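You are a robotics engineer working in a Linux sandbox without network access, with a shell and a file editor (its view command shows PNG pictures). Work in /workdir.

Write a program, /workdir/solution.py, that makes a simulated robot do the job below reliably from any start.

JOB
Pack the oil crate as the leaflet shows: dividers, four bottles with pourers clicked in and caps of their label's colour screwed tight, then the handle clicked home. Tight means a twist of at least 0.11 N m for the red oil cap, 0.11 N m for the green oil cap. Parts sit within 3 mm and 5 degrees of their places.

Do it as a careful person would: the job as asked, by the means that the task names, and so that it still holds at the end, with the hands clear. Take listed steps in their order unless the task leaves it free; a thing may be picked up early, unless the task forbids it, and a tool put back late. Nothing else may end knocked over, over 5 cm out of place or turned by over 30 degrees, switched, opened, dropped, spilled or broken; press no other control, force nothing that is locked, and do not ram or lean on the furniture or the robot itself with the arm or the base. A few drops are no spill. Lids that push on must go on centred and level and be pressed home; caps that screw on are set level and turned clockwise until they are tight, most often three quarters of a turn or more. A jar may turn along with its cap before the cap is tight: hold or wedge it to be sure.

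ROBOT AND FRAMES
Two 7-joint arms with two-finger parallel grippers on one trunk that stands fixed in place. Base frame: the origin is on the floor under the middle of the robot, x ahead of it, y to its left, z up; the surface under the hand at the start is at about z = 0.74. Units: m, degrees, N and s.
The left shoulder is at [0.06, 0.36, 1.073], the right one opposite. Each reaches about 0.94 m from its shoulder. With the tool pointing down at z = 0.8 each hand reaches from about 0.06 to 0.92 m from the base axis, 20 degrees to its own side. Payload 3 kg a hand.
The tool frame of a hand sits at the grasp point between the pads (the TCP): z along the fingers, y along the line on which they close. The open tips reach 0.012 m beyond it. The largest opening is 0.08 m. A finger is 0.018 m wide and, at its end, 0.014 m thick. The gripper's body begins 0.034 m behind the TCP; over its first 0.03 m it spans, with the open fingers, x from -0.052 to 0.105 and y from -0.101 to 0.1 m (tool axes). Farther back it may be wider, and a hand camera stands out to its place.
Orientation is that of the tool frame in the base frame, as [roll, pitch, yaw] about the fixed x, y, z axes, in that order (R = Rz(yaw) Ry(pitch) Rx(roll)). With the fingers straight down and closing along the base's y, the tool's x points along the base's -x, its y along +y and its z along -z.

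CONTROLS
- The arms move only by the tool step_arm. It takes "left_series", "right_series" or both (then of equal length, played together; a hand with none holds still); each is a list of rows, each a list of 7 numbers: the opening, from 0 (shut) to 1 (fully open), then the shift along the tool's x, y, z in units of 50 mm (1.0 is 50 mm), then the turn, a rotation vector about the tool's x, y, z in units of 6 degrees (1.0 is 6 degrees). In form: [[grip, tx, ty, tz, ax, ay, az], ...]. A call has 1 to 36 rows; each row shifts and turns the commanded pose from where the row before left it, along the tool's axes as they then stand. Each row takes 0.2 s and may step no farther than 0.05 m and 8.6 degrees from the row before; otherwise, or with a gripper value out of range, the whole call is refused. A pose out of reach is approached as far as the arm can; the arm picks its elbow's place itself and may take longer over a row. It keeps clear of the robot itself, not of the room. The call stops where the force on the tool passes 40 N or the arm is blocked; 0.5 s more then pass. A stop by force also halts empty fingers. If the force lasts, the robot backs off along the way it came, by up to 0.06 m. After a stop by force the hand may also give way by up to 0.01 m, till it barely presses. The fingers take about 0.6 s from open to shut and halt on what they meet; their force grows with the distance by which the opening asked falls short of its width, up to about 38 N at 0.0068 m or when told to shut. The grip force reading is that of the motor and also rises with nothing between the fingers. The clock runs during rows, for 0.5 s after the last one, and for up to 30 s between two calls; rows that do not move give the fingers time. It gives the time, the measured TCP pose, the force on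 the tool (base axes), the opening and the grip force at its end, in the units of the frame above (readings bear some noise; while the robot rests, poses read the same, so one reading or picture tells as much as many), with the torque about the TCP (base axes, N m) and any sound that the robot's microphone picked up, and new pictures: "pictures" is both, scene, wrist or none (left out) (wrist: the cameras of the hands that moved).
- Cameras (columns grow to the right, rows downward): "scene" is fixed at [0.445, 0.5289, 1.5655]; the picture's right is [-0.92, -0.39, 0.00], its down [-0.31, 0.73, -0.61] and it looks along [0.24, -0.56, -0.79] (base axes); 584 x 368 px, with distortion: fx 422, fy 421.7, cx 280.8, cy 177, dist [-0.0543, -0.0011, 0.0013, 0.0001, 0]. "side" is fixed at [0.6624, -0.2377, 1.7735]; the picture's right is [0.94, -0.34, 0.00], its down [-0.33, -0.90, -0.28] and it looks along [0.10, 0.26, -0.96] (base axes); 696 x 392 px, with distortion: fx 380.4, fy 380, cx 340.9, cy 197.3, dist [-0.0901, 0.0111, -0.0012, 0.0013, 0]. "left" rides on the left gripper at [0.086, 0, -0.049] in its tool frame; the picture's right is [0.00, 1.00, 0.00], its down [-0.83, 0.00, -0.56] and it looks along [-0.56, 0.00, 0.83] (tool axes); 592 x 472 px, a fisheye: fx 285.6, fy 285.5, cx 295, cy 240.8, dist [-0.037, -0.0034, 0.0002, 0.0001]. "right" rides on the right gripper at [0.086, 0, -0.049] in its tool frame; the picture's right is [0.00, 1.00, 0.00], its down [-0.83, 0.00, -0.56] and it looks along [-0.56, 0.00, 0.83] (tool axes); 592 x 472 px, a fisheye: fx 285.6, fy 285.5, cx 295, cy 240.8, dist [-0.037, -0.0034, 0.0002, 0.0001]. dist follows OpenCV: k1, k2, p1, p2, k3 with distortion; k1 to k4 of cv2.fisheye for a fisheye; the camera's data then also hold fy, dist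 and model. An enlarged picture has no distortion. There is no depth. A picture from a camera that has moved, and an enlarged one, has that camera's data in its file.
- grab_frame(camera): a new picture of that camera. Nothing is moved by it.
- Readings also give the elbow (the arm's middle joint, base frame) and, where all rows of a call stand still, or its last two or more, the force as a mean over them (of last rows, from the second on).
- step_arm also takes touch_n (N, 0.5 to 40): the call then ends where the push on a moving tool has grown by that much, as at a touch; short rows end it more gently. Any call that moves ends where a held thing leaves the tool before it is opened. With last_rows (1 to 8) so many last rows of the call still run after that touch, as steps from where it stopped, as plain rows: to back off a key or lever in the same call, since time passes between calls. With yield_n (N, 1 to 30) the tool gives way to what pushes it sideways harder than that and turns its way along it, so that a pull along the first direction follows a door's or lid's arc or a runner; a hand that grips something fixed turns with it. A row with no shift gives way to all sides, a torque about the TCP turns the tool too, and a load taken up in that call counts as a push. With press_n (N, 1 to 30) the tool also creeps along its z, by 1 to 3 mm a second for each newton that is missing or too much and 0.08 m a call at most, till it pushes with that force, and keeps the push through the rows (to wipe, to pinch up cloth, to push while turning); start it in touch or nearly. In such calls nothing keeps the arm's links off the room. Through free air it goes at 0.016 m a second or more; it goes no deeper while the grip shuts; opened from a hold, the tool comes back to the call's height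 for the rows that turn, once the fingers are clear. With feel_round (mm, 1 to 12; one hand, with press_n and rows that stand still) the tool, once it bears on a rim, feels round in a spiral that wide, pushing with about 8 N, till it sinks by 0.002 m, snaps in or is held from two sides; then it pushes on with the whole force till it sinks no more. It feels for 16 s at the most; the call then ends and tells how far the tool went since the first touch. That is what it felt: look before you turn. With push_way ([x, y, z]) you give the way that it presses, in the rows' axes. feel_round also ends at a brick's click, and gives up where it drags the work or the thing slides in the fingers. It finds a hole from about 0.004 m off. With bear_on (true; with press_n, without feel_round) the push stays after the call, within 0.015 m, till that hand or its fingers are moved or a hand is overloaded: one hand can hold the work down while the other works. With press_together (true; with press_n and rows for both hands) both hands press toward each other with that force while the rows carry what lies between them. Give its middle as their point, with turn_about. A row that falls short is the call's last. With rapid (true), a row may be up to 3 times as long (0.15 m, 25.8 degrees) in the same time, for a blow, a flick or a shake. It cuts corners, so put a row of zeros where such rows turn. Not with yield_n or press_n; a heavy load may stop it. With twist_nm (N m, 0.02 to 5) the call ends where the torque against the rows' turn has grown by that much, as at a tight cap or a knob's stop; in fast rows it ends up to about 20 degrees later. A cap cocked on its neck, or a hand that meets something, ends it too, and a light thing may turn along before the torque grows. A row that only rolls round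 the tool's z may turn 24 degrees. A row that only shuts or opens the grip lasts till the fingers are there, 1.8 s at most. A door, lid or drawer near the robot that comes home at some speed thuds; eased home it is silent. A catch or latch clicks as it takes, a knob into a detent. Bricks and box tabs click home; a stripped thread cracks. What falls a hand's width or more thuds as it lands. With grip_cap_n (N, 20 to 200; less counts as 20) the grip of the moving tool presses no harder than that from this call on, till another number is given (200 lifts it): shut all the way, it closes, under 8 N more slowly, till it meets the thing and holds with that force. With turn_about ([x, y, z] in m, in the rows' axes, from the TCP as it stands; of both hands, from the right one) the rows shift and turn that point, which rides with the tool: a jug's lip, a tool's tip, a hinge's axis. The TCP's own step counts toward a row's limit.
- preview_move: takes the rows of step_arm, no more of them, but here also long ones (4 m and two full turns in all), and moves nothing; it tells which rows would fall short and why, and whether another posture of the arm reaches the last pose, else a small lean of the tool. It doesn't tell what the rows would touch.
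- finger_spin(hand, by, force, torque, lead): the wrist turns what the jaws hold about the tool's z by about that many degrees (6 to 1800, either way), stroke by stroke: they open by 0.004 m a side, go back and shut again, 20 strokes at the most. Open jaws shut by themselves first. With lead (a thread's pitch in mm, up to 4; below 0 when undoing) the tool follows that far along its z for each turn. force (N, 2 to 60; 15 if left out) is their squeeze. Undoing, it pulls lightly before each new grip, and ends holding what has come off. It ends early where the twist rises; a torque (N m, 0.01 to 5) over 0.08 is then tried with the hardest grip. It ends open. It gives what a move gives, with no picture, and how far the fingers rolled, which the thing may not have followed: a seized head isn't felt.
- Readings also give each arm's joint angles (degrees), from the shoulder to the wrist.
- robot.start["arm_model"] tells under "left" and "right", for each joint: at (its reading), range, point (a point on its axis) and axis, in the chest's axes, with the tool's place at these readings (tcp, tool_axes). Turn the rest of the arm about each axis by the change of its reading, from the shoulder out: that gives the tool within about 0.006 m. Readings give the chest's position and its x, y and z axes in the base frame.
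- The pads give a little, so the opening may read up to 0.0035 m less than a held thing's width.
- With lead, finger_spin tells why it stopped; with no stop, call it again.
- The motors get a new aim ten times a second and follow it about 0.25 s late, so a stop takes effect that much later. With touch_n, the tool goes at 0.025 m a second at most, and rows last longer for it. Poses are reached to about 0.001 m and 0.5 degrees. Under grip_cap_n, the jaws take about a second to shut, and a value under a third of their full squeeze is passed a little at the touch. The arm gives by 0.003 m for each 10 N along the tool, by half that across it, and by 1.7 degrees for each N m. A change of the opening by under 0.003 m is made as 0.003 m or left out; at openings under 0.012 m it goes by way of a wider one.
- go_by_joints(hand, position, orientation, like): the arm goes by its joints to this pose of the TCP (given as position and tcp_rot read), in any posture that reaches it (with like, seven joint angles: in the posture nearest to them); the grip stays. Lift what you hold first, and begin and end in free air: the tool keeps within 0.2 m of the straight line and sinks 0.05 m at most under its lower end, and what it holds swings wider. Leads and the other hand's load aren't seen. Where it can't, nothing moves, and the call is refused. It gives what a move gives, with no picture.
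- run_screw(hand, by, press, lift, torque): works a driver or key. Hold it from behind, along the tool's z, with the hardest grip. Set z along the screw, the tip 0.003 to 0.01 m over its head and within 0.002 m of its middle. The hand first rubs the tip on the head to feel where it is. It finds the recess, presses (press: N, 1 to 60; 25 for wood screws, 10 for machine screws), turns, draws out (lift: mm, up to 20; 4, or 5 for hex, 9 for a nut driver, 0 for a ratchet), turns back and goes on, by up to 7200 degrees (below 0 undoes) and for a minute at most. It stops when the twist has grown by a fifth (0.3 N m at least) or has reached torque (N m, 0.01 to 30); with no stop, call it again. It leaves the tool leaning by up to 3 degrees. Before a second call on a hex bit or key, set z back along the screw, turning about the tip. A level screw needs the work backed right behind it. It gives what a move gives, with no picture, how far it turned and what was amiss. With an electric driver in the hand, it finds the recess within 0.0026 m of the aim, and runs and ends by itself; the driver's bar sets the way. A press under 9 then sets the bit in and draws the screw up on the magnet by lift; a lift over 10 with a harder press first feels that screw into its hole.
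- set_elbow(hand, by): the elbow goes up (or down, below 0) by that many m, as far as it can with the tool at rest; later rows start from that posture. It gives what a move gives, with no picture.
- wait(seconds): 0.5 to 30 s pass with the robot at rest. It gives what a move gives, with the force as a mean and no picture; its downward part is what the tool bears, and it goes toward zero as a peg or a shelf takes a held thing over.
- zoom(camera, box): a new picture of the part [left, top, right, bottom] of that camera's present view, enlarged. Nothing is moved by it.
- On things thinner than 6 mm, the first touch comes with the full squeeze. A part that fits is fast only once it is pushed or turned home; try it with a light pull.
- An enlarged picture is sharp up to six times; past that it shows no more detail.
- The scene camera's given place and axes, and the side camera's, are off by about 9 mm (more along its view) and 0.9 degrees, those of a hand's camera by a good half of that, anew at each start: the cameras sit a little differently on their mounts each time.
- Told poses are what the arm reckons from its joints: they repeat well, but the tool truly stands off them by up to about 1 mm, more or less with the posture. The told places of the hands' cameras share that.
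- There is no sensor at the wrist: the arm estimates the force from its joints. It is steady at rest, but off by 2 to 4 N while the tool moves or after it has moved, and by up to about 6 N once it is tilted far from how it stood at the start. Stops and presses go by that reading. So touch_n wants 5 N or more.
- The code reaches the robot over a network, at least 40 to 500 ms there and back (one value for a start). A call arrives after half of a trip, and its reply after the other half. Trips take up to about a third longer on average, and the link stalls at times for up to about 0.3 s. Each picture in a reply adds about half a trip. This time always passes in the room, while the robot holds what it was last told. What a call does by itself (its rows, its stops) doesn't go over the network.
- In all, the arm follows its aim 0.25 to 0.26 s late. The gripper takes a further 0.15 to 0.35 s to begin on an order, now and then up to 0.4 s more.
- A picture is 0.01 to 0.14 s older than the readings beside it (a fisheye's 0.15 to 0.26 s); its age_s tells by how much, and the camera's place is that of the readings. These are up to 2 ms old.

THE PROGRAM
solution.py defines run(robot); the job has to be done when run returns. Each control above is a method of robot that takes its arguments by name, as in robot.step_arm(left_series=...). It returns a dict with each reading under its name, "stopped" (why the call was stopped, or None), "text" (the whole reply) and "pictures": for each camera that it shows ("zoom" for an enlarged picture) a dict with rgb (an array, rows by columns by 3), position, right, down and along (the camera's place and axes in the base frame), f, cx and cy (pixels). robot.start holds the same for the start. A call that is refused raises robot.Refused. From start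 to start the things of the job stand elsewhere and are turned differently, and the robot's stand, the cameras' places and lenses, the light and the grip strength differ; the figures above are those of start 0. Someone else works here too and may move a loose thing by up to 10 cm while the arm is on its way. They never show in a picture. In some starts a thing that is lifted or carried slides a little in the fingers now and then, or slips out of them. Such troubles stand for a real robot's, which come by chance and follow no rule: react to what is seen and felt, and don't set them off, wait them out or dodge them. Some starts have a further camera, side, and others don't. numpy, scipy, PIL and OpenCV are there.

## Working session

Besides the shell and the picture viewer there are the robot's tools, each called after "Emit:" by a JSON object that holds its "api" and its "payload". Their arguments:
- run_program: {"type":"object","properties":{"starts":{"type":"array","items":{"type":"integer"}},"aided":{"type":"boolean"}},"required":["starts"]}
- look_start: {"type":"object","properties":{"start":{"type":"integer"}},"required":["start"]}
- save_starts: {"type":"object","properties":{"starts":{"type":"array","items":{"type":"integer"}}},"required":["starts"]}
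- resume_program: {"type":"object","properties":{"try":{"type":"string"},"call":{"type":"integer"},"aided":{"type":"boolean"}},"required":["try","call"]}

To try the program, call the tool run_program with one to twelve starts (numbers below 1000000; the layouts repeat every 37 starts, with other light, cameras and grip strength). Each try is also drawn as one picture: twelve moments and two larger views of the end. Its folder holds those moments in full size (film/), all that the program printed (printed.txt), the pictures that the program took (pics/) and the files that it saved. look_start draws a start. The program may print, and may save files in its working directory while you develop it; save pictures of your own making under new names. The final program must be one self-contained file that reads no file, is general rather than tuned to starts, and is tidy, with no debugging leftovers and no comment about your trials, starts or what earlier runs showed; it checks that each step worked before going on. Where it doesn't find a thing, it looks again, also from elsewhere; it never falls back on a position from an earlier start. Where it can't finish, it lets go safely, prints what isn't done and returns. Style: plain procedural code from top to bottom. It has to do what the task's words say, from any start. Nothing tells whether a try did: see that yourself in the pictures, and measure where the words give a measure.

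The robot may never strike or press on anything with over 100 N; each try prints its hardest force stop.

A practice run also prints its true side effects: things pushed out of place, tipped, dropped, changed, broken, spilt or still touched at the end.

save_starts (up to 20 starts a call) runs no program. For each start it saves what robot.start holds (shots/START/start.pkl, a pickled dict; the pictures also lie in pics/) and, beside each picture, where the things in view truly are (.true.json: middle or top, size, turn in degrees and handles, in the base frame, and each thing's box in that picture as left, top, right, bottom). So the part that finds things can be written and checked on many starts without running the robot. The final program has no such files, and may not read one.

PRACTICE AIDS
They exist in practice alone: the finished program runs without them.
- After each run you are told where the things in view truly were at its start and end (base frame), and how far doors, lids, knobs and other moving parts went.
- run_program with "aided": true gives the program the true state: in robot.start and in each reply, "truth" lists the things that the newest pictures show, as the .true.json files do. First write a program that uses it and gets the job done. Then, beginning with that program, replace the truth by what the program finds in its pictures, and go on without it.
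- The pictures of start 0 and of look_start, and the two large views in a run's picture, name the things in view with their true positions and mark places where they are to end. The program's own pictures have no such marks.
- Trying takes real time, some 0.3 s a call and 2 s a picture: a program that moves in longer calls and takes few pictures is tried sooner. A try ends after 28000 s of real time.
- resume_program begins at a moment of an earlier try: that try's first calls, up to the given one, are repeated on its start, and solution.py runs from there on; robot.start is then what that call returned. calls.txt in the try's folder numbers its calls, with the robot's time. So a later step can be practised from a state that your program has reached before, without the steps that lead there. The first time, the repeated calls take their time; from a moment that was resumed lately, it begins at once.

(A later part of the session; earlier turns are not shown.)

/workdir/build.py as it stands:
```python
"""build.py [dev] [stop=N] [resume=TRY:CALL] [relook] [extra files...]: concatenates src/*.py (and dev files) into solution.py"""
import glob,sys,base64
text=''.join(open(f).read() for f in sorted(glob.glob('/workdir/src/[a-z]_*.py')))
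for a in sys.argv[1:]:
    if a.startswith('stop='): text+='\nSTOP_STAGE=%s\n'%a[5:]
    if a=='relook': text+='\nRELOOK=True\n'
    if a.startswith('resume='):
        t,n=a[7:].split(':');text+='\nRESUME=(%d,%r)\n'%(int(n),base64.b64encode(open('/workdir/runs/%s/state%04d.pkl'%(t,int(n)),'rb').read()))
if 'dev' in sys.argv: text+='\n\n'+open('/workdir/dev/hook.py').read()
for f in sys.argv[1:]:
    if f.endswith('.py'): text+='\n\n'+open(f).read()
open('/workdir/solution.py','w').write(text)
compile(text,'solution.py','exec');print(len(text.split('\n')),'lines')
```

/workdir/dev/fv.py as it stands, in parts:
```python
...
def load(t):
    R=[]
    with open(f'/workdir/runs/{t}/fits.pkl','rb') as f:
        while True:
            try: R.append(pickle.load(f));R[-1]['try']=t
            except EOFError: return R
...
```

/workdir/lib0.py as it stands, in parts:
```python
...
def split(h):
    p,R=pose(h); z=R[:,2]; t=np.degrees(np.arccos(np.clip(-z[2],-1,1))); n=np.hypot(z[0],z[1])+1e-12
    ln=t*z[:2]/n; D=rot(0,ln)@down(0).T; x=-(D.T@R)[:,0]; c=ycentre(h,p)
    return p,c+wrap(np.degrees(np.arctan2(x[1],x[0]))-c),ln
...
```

View /workdir/view/leaf_all.png

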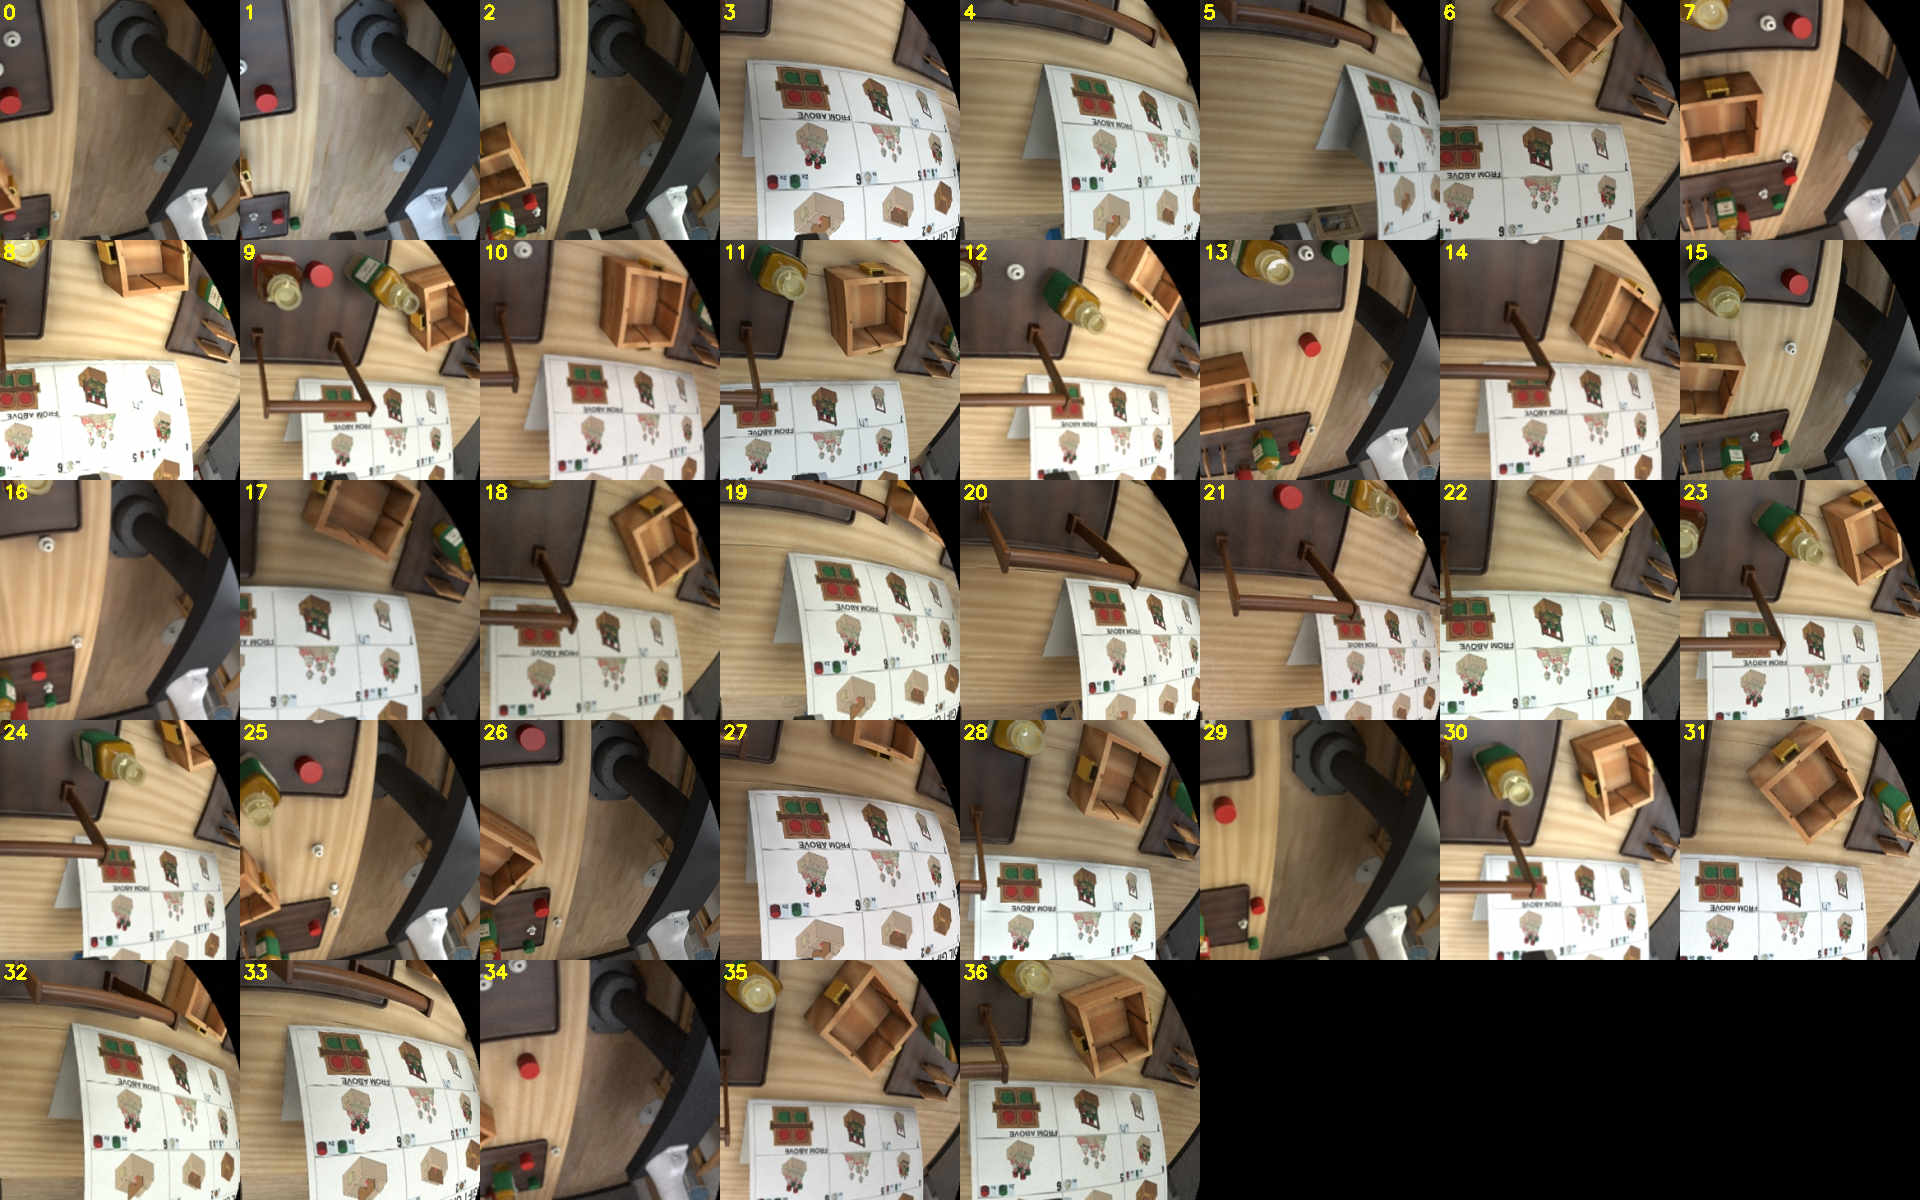

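View /workdir/view/leaf.png

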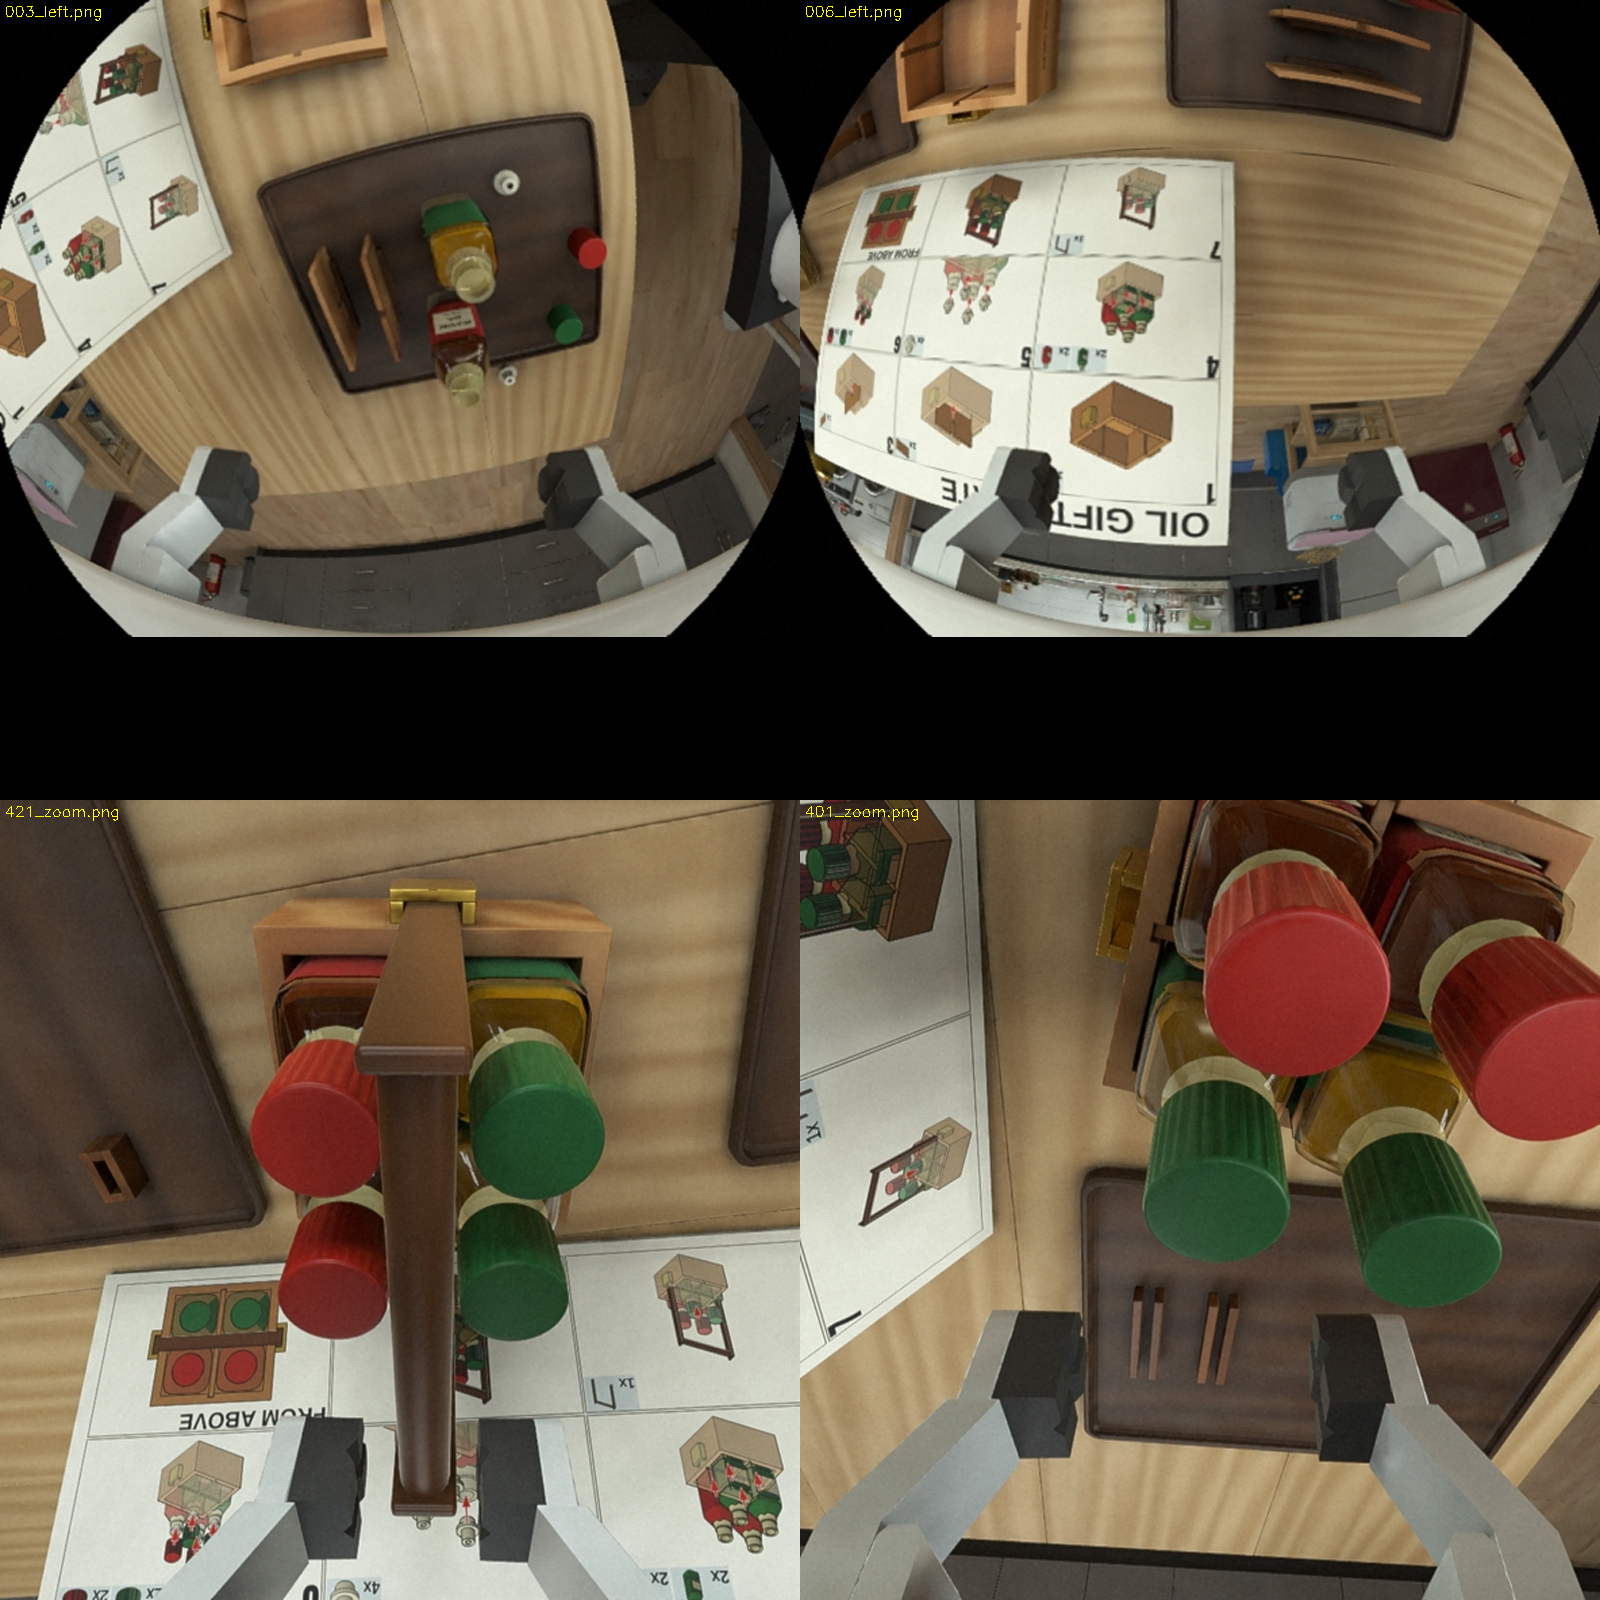

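```bash
cd /workdir; export OMP_NUM_THREADS=1 OPENBLAS_NUM_THREADS=1; cat src/b_view.py | sed -n 1,83p; ls runs/078_start240/pics | head -30; cat runs/078_start240/pics/$(ls runs/078_start240/pics | grep json | head -1)
```

```text
# ---------------------------------------------------------------- pictures

NOMINAL_MOUNT = frame((0.086, 0, -0.049), (0, -34.2, 0)) @ frame(turn=(0, 0, 90))

# Straight edges of one finger in the tool's axes, from its pad's face, in mm.
FINGER_EDGES = np.array([
    [9.16, 9.4, 6.41, 9.29, 9.35, -2.83], [5.43, 8.07, -6.46, -4.68, 8.04, -6.53],
    [-8.2, 6.41, -6.3, -8.2, 1.87, -6.2], [8.55, 11.28, 9.56, 8.55, 2.15, 9.56],
    [9.19, 14.31, 6.6, 9.3, 14.3, -1.83], [9.84, 16.43, -8.41, 10.83, 22.9, -19.71],
    [11.02, 25.12, -25.31, 11.1, 25.09, -31.1], [-8.18, 9.37, -9.53, -9.32, 14.47, -17.98]]) / 1000
PALM_EDGE = np.array([[14.8, -60, -35.1, 14.8, 60, -35.1]]) / 1000


def make_view(hand, picture, place, width):
    """A picture as logarithmic brightness and two hues, with the pose of the tool that took it."""
    axes = np.column_stack([picture["right"], picture["down"], picture["along"]])
    tool = frame(place)
    tool[:3, :3] = Rotation.from_matrix(axes @ NOMINAL_MOUNT[:3, :3].T).as_matrix()
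    mix = np.array([[0.33, 1, 0], [0.45, -1, 1], [0.22, 0, -1]], np.float32)
    image = cv2.GaussianBlur(np.log(picture["rgb"].astype(np.float32) + 20) @ mix, (0, 0), 0.8)
    return SimpleNamespace(hand=hand, image=image, tool=tool, width=width, maps={},
                           focal=vec(picture["f"], picture.get("fy", picture["f"])),
                           middle=vec(picture["cx"], picture["cy"]),
                           lens=picture["dist"] if picture.get("model") == "fisheye" else None)


def camera_of(view):
    return view.tool @ world.mount[view.hand]


def pixels(view, points):
    """Where points given in the camera's axes show in its picture."""
    if view.lens is None:
        scale = 1 / np.maximum(points[..., 2], 1e-4)
    else:
        radius = np.hypot(points[..., 0], points[..., 1]) + 1e-9
        angle = np.arctan2(radius, points[..., 2])
        scale = angle * np.polyval([*view.lens[3::-1], 1], angle * angle) / radius
    return view.middle + view.focal * points[..., :2] * scale[..., None]


def project(view, points):
    return pixels(view, apply(inverse(camera_of(view)), points))


def in_picture(view, spots):
    rows, columns = view.image.shape[:2]
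    inside = (spots.min(-1) > 5) & (spots[..., 0] < columns - 6) & (spots[..., 1] < rows - 6)
    return inside if view.lens is None else inside & (np.linalg.norm(spots - view.middle, axis=-1) < 282)


def sample(image, spots):
    rows = spots.reshape(len(spots), -1, 2).astype(np.float32, copy=False)
    values = cv2.remap(image, rows, None, cv2.INTER_LINEAR, borderMode=cv2.BORDER_REPLICATE)
    return values.reshape(spots.shape[:-1] + image.shape[2:])


def hidden(eye, points, solids):
    """Which points lie behind one of the solids, seen from the eye."""
    rays = points - eye
    reach = 1 - 0.0006 / np.linalg.norm(rays, axis=1)
    behind = np.zeros(len(points), bool)
    for solid in solids:
        room, speed = solid.offsets - 5e-5 - solid.normals @ eye, rays @ solid.normals.T
        steps = room / np.where(abs(speed) < 1e-12, 1e-12, speed)
        enter = np.where(speed <= -1e-12, steps, 0).max(1)
        behind |= enter < np.minimum(np.where(speed > -1e-12, steps, 1).min(1), reach)
    return behind


def hand_solids(width):
    half = 500 * width
    solids = [block((-34, 22), (-105, 105), (-130, -33))]
    for side in (1, -1):
        solids += [block((-10, 10), (side * half, side * (half + 16)), (-8, 11)),
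                   block((-12, 12), (side * (half + 7), side * (half + 27)), (-34, -8))]
    return solids


def behind_hand(view, points):
    return hidden(world.mount[view.hand][:3, 3], apply(inverse(view.tool), points), hand_solids(view.width))
000_left.json
000_left.png
000_right.json
000_right.png
000_scene.json
000_scene.png
000_side.json
000_side.png
003_left.json
003_left.png
003_right.json
003_right.png
004_left.json
004_left.png
004_right.json
004_right.png
006_left.json
006_left.png
006_right.json
006_right.png
007_left.json
007_left.png
007_right.json
007_right.png
009_left.json
009_left.png
009_right.json
009_right.png
013_left.json
013_left.png
{"position": [0.5856, 0.173, 1.1526], "right": [-0.0009, 1.0, -0.0007], "down": [0.8271, 0.0012, 0.562], "along": [0.562, -0.0001, -0.8271], "f": 285.6, "cx": 295.0, "cy": 240.8, "fy": 285.5, "dist": [-0.037, -0.0034, 0.0002, 0.0001], "model": "fisheye", "age_s": 0.168}
```

```bash
cd /workdir; export OMP_NUM_THREADS=1 OPENBLAS_NUM_THREADS=1; cat > /tmp/walls.py <<'E'
import json,glob,cv2,numpy as np,sys
rows=[]
for run,(cx,cy,yaw) in {'078_start240':(0.759,-0.035,44),'078_start232':(0.775,-0.071,10),'078_start234':(0.705,-0.019,-17),'078_start235':(0.69,-0.073,-176),'078_start230':(0.701,-0.122,-71)}.items():
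    row=[]
    for k in (90,270,0,180):
        a=np.radians(yaw+k);n=np.array([np.cos(a),np.sin(a),0]);t=np.array([-n[1],n[0],0])
        u,v=np.meshgrid(np.linspace(-.07,.07,350),np.linspace(.075,-.005,200))
        P=np.array([cx,cy,.74])+.06*n+u[...,None]*t+v[...,None]*np.array([0,0,1])
        best=None
        for f in sorted(glob.glob(f'runs/{run}/pics/0[01]*_[lr]*.json'))[:12]:
            c=json.load(open(f));R=np.array([c['right'],c['down'],c['along']]);L=(P-c['position'])@R.T
            r=np.hypot(L[...,0],L[...,1]);th=np.arctan2(r,L[...,2]);s=th*np.polyval([*c['dist'][3::-1],1],th*th)/r
            x=c['cx']+c['f']*L[...,0]*s;y=c['cy']+c['fy']*L[...,1]*s
            if (np.array(c['position'])-P[100,175])@n<0 or y.max()>330 or y.min()<0 or np.hypot(x-c['cx'],y-c['cy']).max()>280: continue
            area=cv2.contourArea(np.float32([(x[i,j],y[i,j]) for i,j in((0,0),(0,-1),(-1,-1),(-1,0))]))
            if not best or area>best[0]: best=(area,cv2.remap(cv2.imread(f[:-5]+'.png'),np.float32(x),np.float32(y),cv2.INTER_CUBIC))
        im=best[1] if best else np.zeros((200,350,3),np.uint8)
        cv2.putText(im,f'{run[-3:]} wall {k}',(4,14),0,.5,(0,255,255));row.append(im)
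    rows.append(np.hstack(row))
cv2.imwrite('view/walls.png',np.vstack(rows))
E
python /tmp/walls.py
```

```text
(no output)
```

View /workdir/view/walls.png

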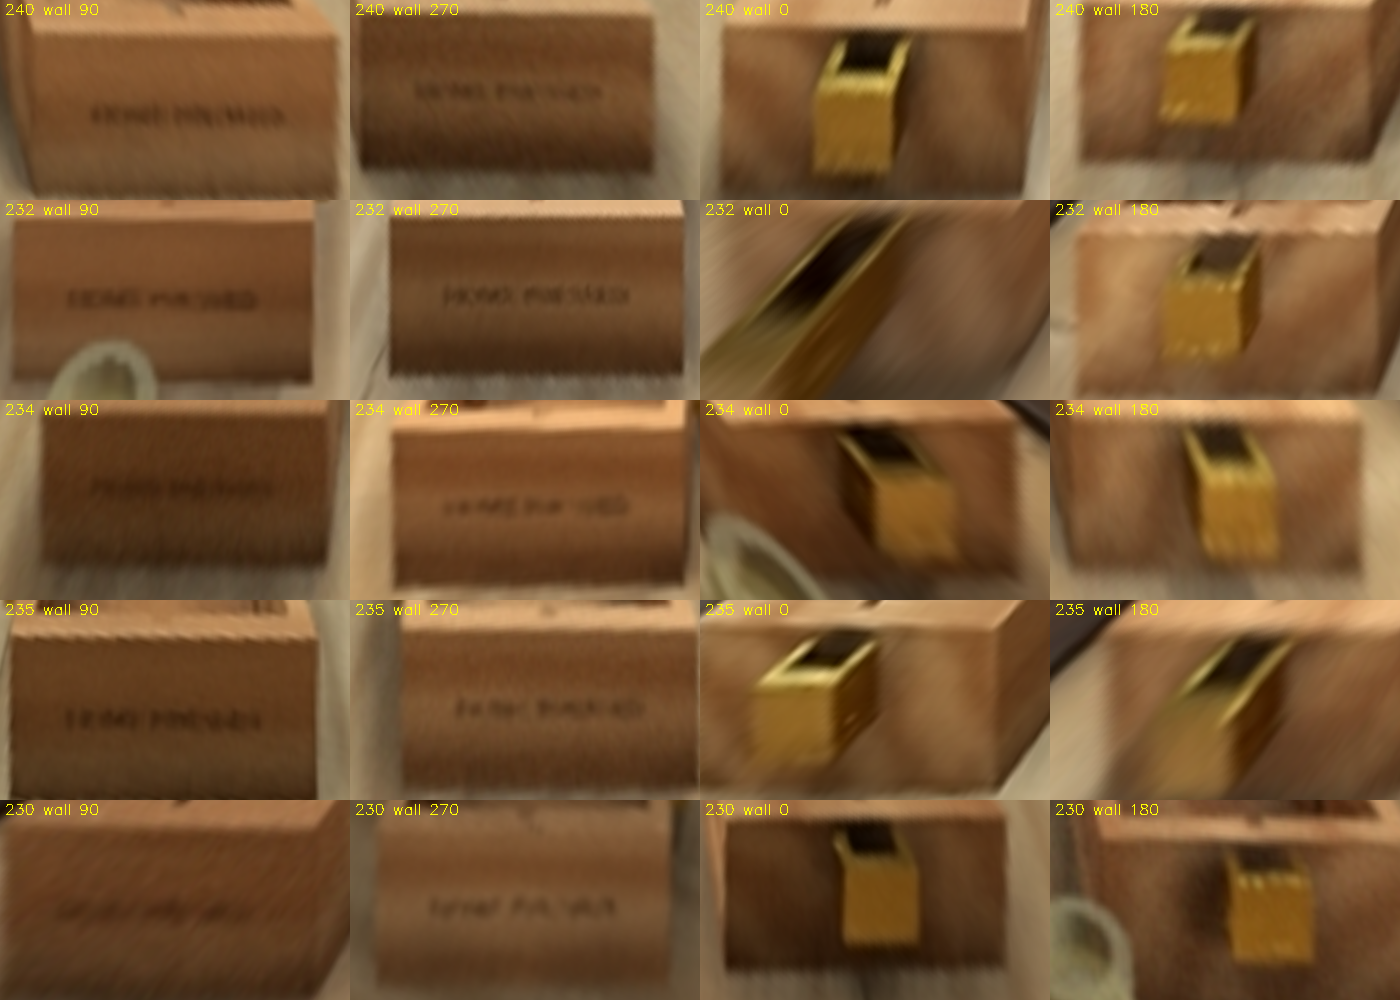

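```bash
cd /workdir; cat > tools/tol.py <<'E'
"""lines: start | crate x y yaw | div1 | div2 | red red green green (x y yaw) | handle; prints worst misses"""
import sys,numpy as np
for line in sys.stdin:
    if not line.strip(): continue
    v=line.replace('|',' ').split();s=v[0];p=np.array(v[1:],float).reshape(-1,3);c=p[0];a=np.radians(c[2])
    R=np.array([[np.cos(a),np.sin(a)],[-np.sin(a),np.cos(a)]]);loc=(p[1:,:2]-c[:2])@R.T;dy=p[1:,2]-c[2]
    b=loc[2:6];want=np.sign(b)*.02725
    sides=np.sign(b[:,1]);ok=sides[0]==sides[1]==-sides[2]==-sides[3] and len({tuple(x) for x in np.sign(b)})==4
    pos=max(np.linalg.norm(b-want,axis=1).max(),np.linalg.norm(loc[[0,1,6]],axis=1).max())
    ang=abs((dy-[0,90,0,0,0,0,0]+90)%180-90).max()
    print(s,'cells ok' if ok else 'CELLS WRONG','worst %.1f mm %.0f deg'%(pos*1000,ang))
E
python tools/tol.py <<'E'
230 | .639 -.092 -67 | .64 -.093 -67 | .639 -.092 -157 | .605 -.078 -68 .625 -.127 114 .674 -.107 113 .653 -.057 -66 | .639 -.092 -67
231 | .691 .021 -60 | .691 .02 -60 | .691 .02 -150 | .654 .031 120 .68 -.016 -60 .727 .01 -60 .702 .057 120 | .691 .021 -60
232 | .679 -.031 -5 | .679 -.031 -5 | .68 -.031 -95 | .708 -.007 176 .655 -.002 176 .651 -.055 -5 .704 -.059 175 | .679 -.031 175
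233 | .675 -.037 173 | .675 -.037 -7 | .675 -.037 -97 | .705 -.013 -4 .653 -.006 173 .646 -.06 173 .698 -.066 173 | .675 -.037 173
234 | .714 -.016 -14 | .714 -.016 -14 | .714 -.016 -104 | .733 -.049 -14 .682 -.035 -13 .695 .016 165 .746 .003 166 | .714 -.016 -14
235 | .67 -.053 -174 | .67 -.053 6 | .67 -.053 -84 | .641 -.029 -174 .695 -.024 6 .647 -.081 6 .699 -.077 8 | .67 -.053 -174
236 | .685 .01 -1 | .685 .01 -1 | .685 .01 -91 | .71 -.017 179 .658 -.016 -1 .66 .038 -2 .712 .037 -1 | .685 .01 179
237 | .66 -.061 74 | .661 -.061 -106 | .661 -.061 -16 | .628 -.079 76 .643 -.029 -106 .693 -.042 -106 .678 -.095 74 | .66 -.061 -106
238 | .616 -.115 12 | .617 -.115 -168 | .617 -.115 -78 | .595 -.146 -168 .648 -.135 -168 .637 -.084 12 .585 -.094 13 | .616 -.115 -168
239 | .609 -.127 -102 | .609 -.128 -102 | .609 -.127 -12 | .577 -.147 -102 .59 -.095 -101 .641 -.108 -102 .63 -.159 -101 | .609 -.127 -102
240 | .696 .004 45 | .696 .004 -135 | .696 .004 -45 | .697 .041 -134 .658 .005 -135 .697 -.034 -135 .733 .004 -135 | .696 .004 -135
241 | .669 .015 -96 | .669 .015 -96 | .669 .016 -6 | .645 .044 -96 .64 -.007 -96 .699 .039 84 .693 -.014 87 | .669 .015 -96
E
cat dev/hook.py | head -150
```

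```text
230 cells ok worst 1.8 mm 1 deg
231 cells ok worst 1.6 mm 0 deg
232 cells ok worst 1.7 mm 1 deg
233 cells ok worst 1.8 mm 3 deg
234 cells ok worst 1.3 mm 1 deg
235 cells ok worst 2.3 mm 2 deg
236 cells ok worst 1.9 mm 1 deg
237 cells ok worst 2.4 mm 2 deg
238 cells ok worst 1.3 mm 1 deg
239 cells ok worst 2.0 mm 1 deg
240 cells ok worst 1.8 mm 1 deg
241 cells ok worst 2.4 mm 3 deg
# ======== dev hook ========
import pickle,copy,time,traceback,base64
np.set_printoptions(linewidth=220,suppress=True,precision=2)
DEV=SimpleNamespace(n=0,truth={},fits=[],stop=globals().get('STOP_STAGE',9),last=None,t0=time.process_time(),aided=False,events=[],qs=[])
KINDS={'oil gift crate':'crate','slotted divider':'divider','sesame oil bottle':'red bottle','perilla oil bottle':'green bottle','oil pourer':'pourer','red oil cap':'red cap','green oil cap':'green cap','crate handle':'handle'}
def log(*a):
    with open('log.txt','a') as f: print('%d %.0fs'%(DEV.n,world.reading.get('clock',0)),*a,file=f)
def extra(r): return [l[:150].replace('hand out of reach, approached as far as the arm can','SHORT') for l in r['text'].split('\n') if 'out of reach' in l or not l.startswith(('clock','left_','right_','chest','left joints','right joints','left ','right ','stops so far'))]
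def nearest_truth(kind,p):
    c=[t for t in (DEV.last or []) if KINDS.get(t['name'])==kind]
    return min(c,key=lambda t:np.linalg.norm(t['centre']-p)) if c else None
def err(thing):
    t=nearest_truth(thing.kind,middle_of(thing))
    if not t: return ''
    return 'err %s yaw %.1f tilt %.1f/%s'%(((middle_of(thing)-t['centre'])*1e3).round(1),0 if is_round(thing) else wrap(yaw_of(thing.pose)-t['yaw'],180),tilt_of(thing.pose),t['tilt'])
class Spy:
    def __init__(s,r): s.r=r;s.start=r.start;s.Refused=r.Refused
    def __getattr__(s,name):
        def f(**k):
            r=getattr(s.r,name)(**k);DEV.n+=1
            if r.get('pictures'):
                for c,p in r['pictures'].items(): p['ref']=(int(p['rgb'][::7,::7].astype(int).sum()),c)
                if 'truth' in r and name!='zoom': DEV.last=r['truth']
            DEV.text=r.get('text','')
            if name!='preview_move':
                h='left' if 'left_series' in k or k.get('hand')=='left' else 'right'
                e=extra(r);o={a:b for a,b in k.items() if 'series' not in a and a not in('pictures','camera','box')}
                if (e or o) and h+'_position' in r: world.reading['clock']=r['clock'];log('   ',h[0],name if name!='step_arm' else '',o,r[h+'_position'],r[h+'_tcp_rot'],'F',r[h+'_wrist_force'],'w',r[h+'_gripper_width'],*(['T',r[h+'_torque']] if 'twist_nm' in k or name=='finger_spin' else []),[x.replace('the force on the tool changed by as much as was asked','TOUCH').split('; the commanded')[0] for x in e])
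            return r
        return f
_make_view=make_view
def make_view(hand,picture,place,width):
    v=_make_view(hand,picture,place,width);v.ref=(picture.get('ref'),hand,list(place),width);return v
def snapshot(): return copy.deepcopy({k:(v if k!='things' else v) for k,v in vars(world).items() if k not in('robot','reading')})
def plain(o,memo):
    if id(o) in memo: return memo[id(o)]
    if isinstance(o,(Thing,SimpleNamespace)):
        n=memo[id(o)]=SimpleNamespace();n.__dict__.update({k:plain(v,memo) for k,v in vars(o).items()});n.is_thing=isinstance(o,Thing);return n
    if isinstance(o,list): return [plain(x,memo) for x in o]
    if isinstance(o,dict): return {k:plain(v,memo) for k,v in o.items()}
    return o.copy() if isinstance(o,(np.ndarray,set)) else o
def unplain(o,memo):
    if id(o) in memo: return memo[id(o)]
    if isinstance(o,SimpleNamespace):
        n=memo[id(o)]=Thing(None,None) if o.is_thing else SimpleNamespace();n.__dict__.update({k:unplain(v,memo) for k,v in vars(o).items() if k!='is_thing'});return n
    if isinstance(o,list): return [unplain(x,memo) for x in o]
    if isinstance(o,dict): return {k:unplain(v,memo) for k,v in o.items()}
    return o
def state(light=False): return plain({k:v for k,v in vars(world).items() if k not in(('robot','reading','room','fixtures') if light else ('robot','reading'))},{})
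_fit_pose=fit_pose
def fit_pose(thing,views,ranges,spreads,pivot=None):
    r=_fit_pose(thing,views,ranges,spreads,pivot);DEV.q=r[1:];DEV.qs.append(r[1:])
    if thing in world.things and len(views)<=2 and len(DEV.qs)<3:
        with open('fits.pkl','ab') as f: pickle.dump(dict(n=DEV.n,world=state(True),i=world.things.index(thing),views=[v.ref for v in views],args=(ranges,spreads,pivot),result=r,truth=DEV.last),f)
    return r
_locate=locate
def locate(thing,views,*a,**k):
    p=thing.pose.copy();DEV.q=(0,0);DEV.qs=[];ok=_locate(thing,views,*a,**k)
    if len(views)<=2 or not ok: log('  locate',thing.kind,ok,'q %.2f n %d'%max(DEV.qs),'moved',((thing.pose[:3,3]-p[:3,3])*1e3).round(1),err(thing))
    return ok
_measure_grip=measure_grip
def measure_grip(thing,views,*a):
    g=thing.grip.copy();DEV.qs=[];ok=_measure_grip(thing,views,*a);c=thing.grip@inverse(g)
    log('  grip',thing.kind,ok,'q %.2f n %d'%DEV.qs[0],*(['wide %.2f'%max(DEV.qs[1:])[0]] if DEV.qs[1:] else []),'change',(c[:3,3]*1e3).round(1),turn_of(c).round(1),err(thing));return ok
_take=take
def take(plan):
    y,l=angles_of(plan.hand,plan.pick);y2,l2=angles_of(plan.hand,plan.put)
    log('TAKE',plan.hand,plan.thing.kind,plan.pick[:3,3].round(3).tolist(),'yaw %.0f lean %.0f'%(y,np.linalg.norm(l)),'->',getattr(plan,'seat',None) and 'seat' or 'table',plan.put[:3,3].round(3).tolist(),'yaw %.0f lean %.0f cost %.1f'%(y2,np.linalg.norm(l2),plan.cost))
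    _take(plan);log('  width',width_of(plan.hand),'J',plan.hand[0],world.reading[plan.hand+'_joint angles'])
_ease=ease_in
def ease_in(hand,goal,entry,within):
    DEV.w=[];ok=_ease(hand,goal,entry,within);log('  EASE',held_by(hand).kind,ok,'h %.1f'%(height_over(hand,goal)*1e3),'J',hand[0],world.reading[hand+'_joint angles'],'wiggles',DEV.w);return ok
_home=is_home
def is_home(hand,seat):
    ok=_home(hand,seat)
    if not seat.part: log('  COCKED');return ok
    c=nearest_truth('crate',middle_of(world.crate));log('  HOME',seat.kind,ok,((middle_of(seat.part)-apply(seat_pose(seat),SHAPES[seat.kind].middle))*1e3).round(1),c and (c['centre'][:2],c['yaw']));return ok
_wiggle=wiggle
def wiggle(hand):
    z=tool_of(hand)[2,3];_wiggle(hand);DEV.w.append('%.4f>%.1f'%(z,(z-tool_of(hand)[2,3])*1e3))
_inspect=inspect
def inspect(thing,*a):
    DEV.qs=[];_inspect(thing,*a);t=world.things[-1];log('INSPECT',t.kind,middle_of(t).round(3).tolist(),'q %.2f'%max(DEV.qs)[0],err(t))
_can=can_reach
def can_reach(hand,*g):
    r=_can(hand,*g)
    if not r: log('  cannot reach',DEV.text[:200])
    return r
_stock=take_stock
def take_stock(views):
    m=_stock(views);log('STOCK missing',m,[(t.kind,middle_of(t).round(3).tolist(),round(tilt_of(t.pose))) for t in world.things if not t.seat and (5<tilt_of(t.pose)<175+9*is_round(t) or abs(cloud_of(t)[:,2].min()-level_at(middle_of(t)))>.002)]);return m
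_Tinit=Trouble.__init__
DEV.troubles=0
def _ti(s,m): _Tinit(s,m);log('TROUBLE',m);DEV.troubles+=1
Trouble.__init__=_ti
class Stop(BaseException): pass
_work_on=work_on
def work_on(seats):
    pickle.dump(state(),open('state%04d.pkl'%DEV.n,'wb'));log('STATE stage',seats[0].stage,'cpu %.0f'%(time.process_time()-DEV.t0))
    if seats[0].stage>=DEV.stop or DEV.troubles>=globals().get('MAXT',9): raise Stop()
    _work_on(seats)
_begin=begin
def begin(robot):
    _begin(robot)
    if globals().get('RESUME'):
        DEV.n=RESUME[0];vars(world).update(unplain(pickle.loads(base64.b64decode(RESUME[1])),{}))
        world.failed_picks=getattr(world,'failed_picks',[]);world.dropped=getattr(world,'dropped',[])
        for x in world.seats: x.done=getattr(x,'done',bool(x.part));x.by_feel=getattr(x,'by_feel',False)
        real=look_over_table;g=globals()
        def once(): g['look_over_table']=real
        if not globals().get('RELOOK'): g['look_over_table']=once
        else: world.aim={h:tool_of(h) for h in HANDS}
def verdict(robot):
    T={}
    for c in ('scene','side','left','right'):
        try: r=robot.grab_frame(camera=c)
        except Exception: continue
        for t in r.get('truth',[]): T[t['name'],tuple(t['centre'])]=t
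    T=list(T.values());C=[t for t in T if t['name']=='oil gift crate']
    if not C: return
    back=inverse(upright(*C[0]['centre'][:2],.74,C[0]['yaw']));out=[]
    Z={'divider':36,'bottle':72,'pourer':138.5,'cap':139,'handle':116}
    for t in T:
        k=KINDS.get(t['name'],t['name']);f=k.split()[-1]
        if f not in Z: continue
        p=apply(back,t['centre'])*1e3;e=np.r_[abs(p[:2])-(27.25 if f in('bottle','pourer','cap') else 0),p[2]-Z[f]]
        y=0 if f in('cap','pourer') else wrap(t['yaw']-C[0]['yaw'],90 if f=='divider' else 180)
        if abs(e).max()>2.4 or abs(y)>3.5 or 2.5<t['tilt']<177.5: out.append('%s %s y%.0f t%s'%(k,e.round(0),y,t['tilt']) if abs(e).max()<25 else k+' OUT')
    log('VERDICT',len(T),out);print('VERDICT',len(T),out if len(out)<5 else len(out))
_run=run
def run(robot):
    robot=Spy(robot);DEV.last=robot.start.get('truth')
    try: _run(robot)
    except Stop: pass
    except Exception: log(traceback.format_exc());print(traceback.format_exc()[-600:])
    if 'truth' in robot.start: verdict(robot)
_call=call
DEV.seen={}
def call(control,**k):
    r=_call(control,**k)
    if 'truth' in r and r.get('pictures') and control!='zoom':
        for t in world.things:
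            x=nearest_truth(t.kind,middle_of(t))
            if x and not t.seat and 0.012<np.linalg.norm(x['centre']-middle_of(t))<.13 and DEV.seen.get(id(t))!=tuple(x['centre']) and (t.holder or not any(np.linalg.norm(x['centre']-middle_of(o))<.008 for o in world.things)):
                DEV.seen[id(t)]=tuple(x['centre']);log('TRUTH',t.kind,t.holder,'off by',((x['centre']-middle_of(t))*1e3).round(),'tilt',x['tilt'])
    return r
_pass_on=pass_on
def pass_on(plan):
    log('PASS',plan.thing.kind,'by',plan.passing.hand,'w %.1f'%(width_of(plan.passing.hand)*1e3));_pass_on(plan)
_plan_slide=plan_slide
```

```bash
cd /workdir; python build.py dev
```

```text
2596 lines
```

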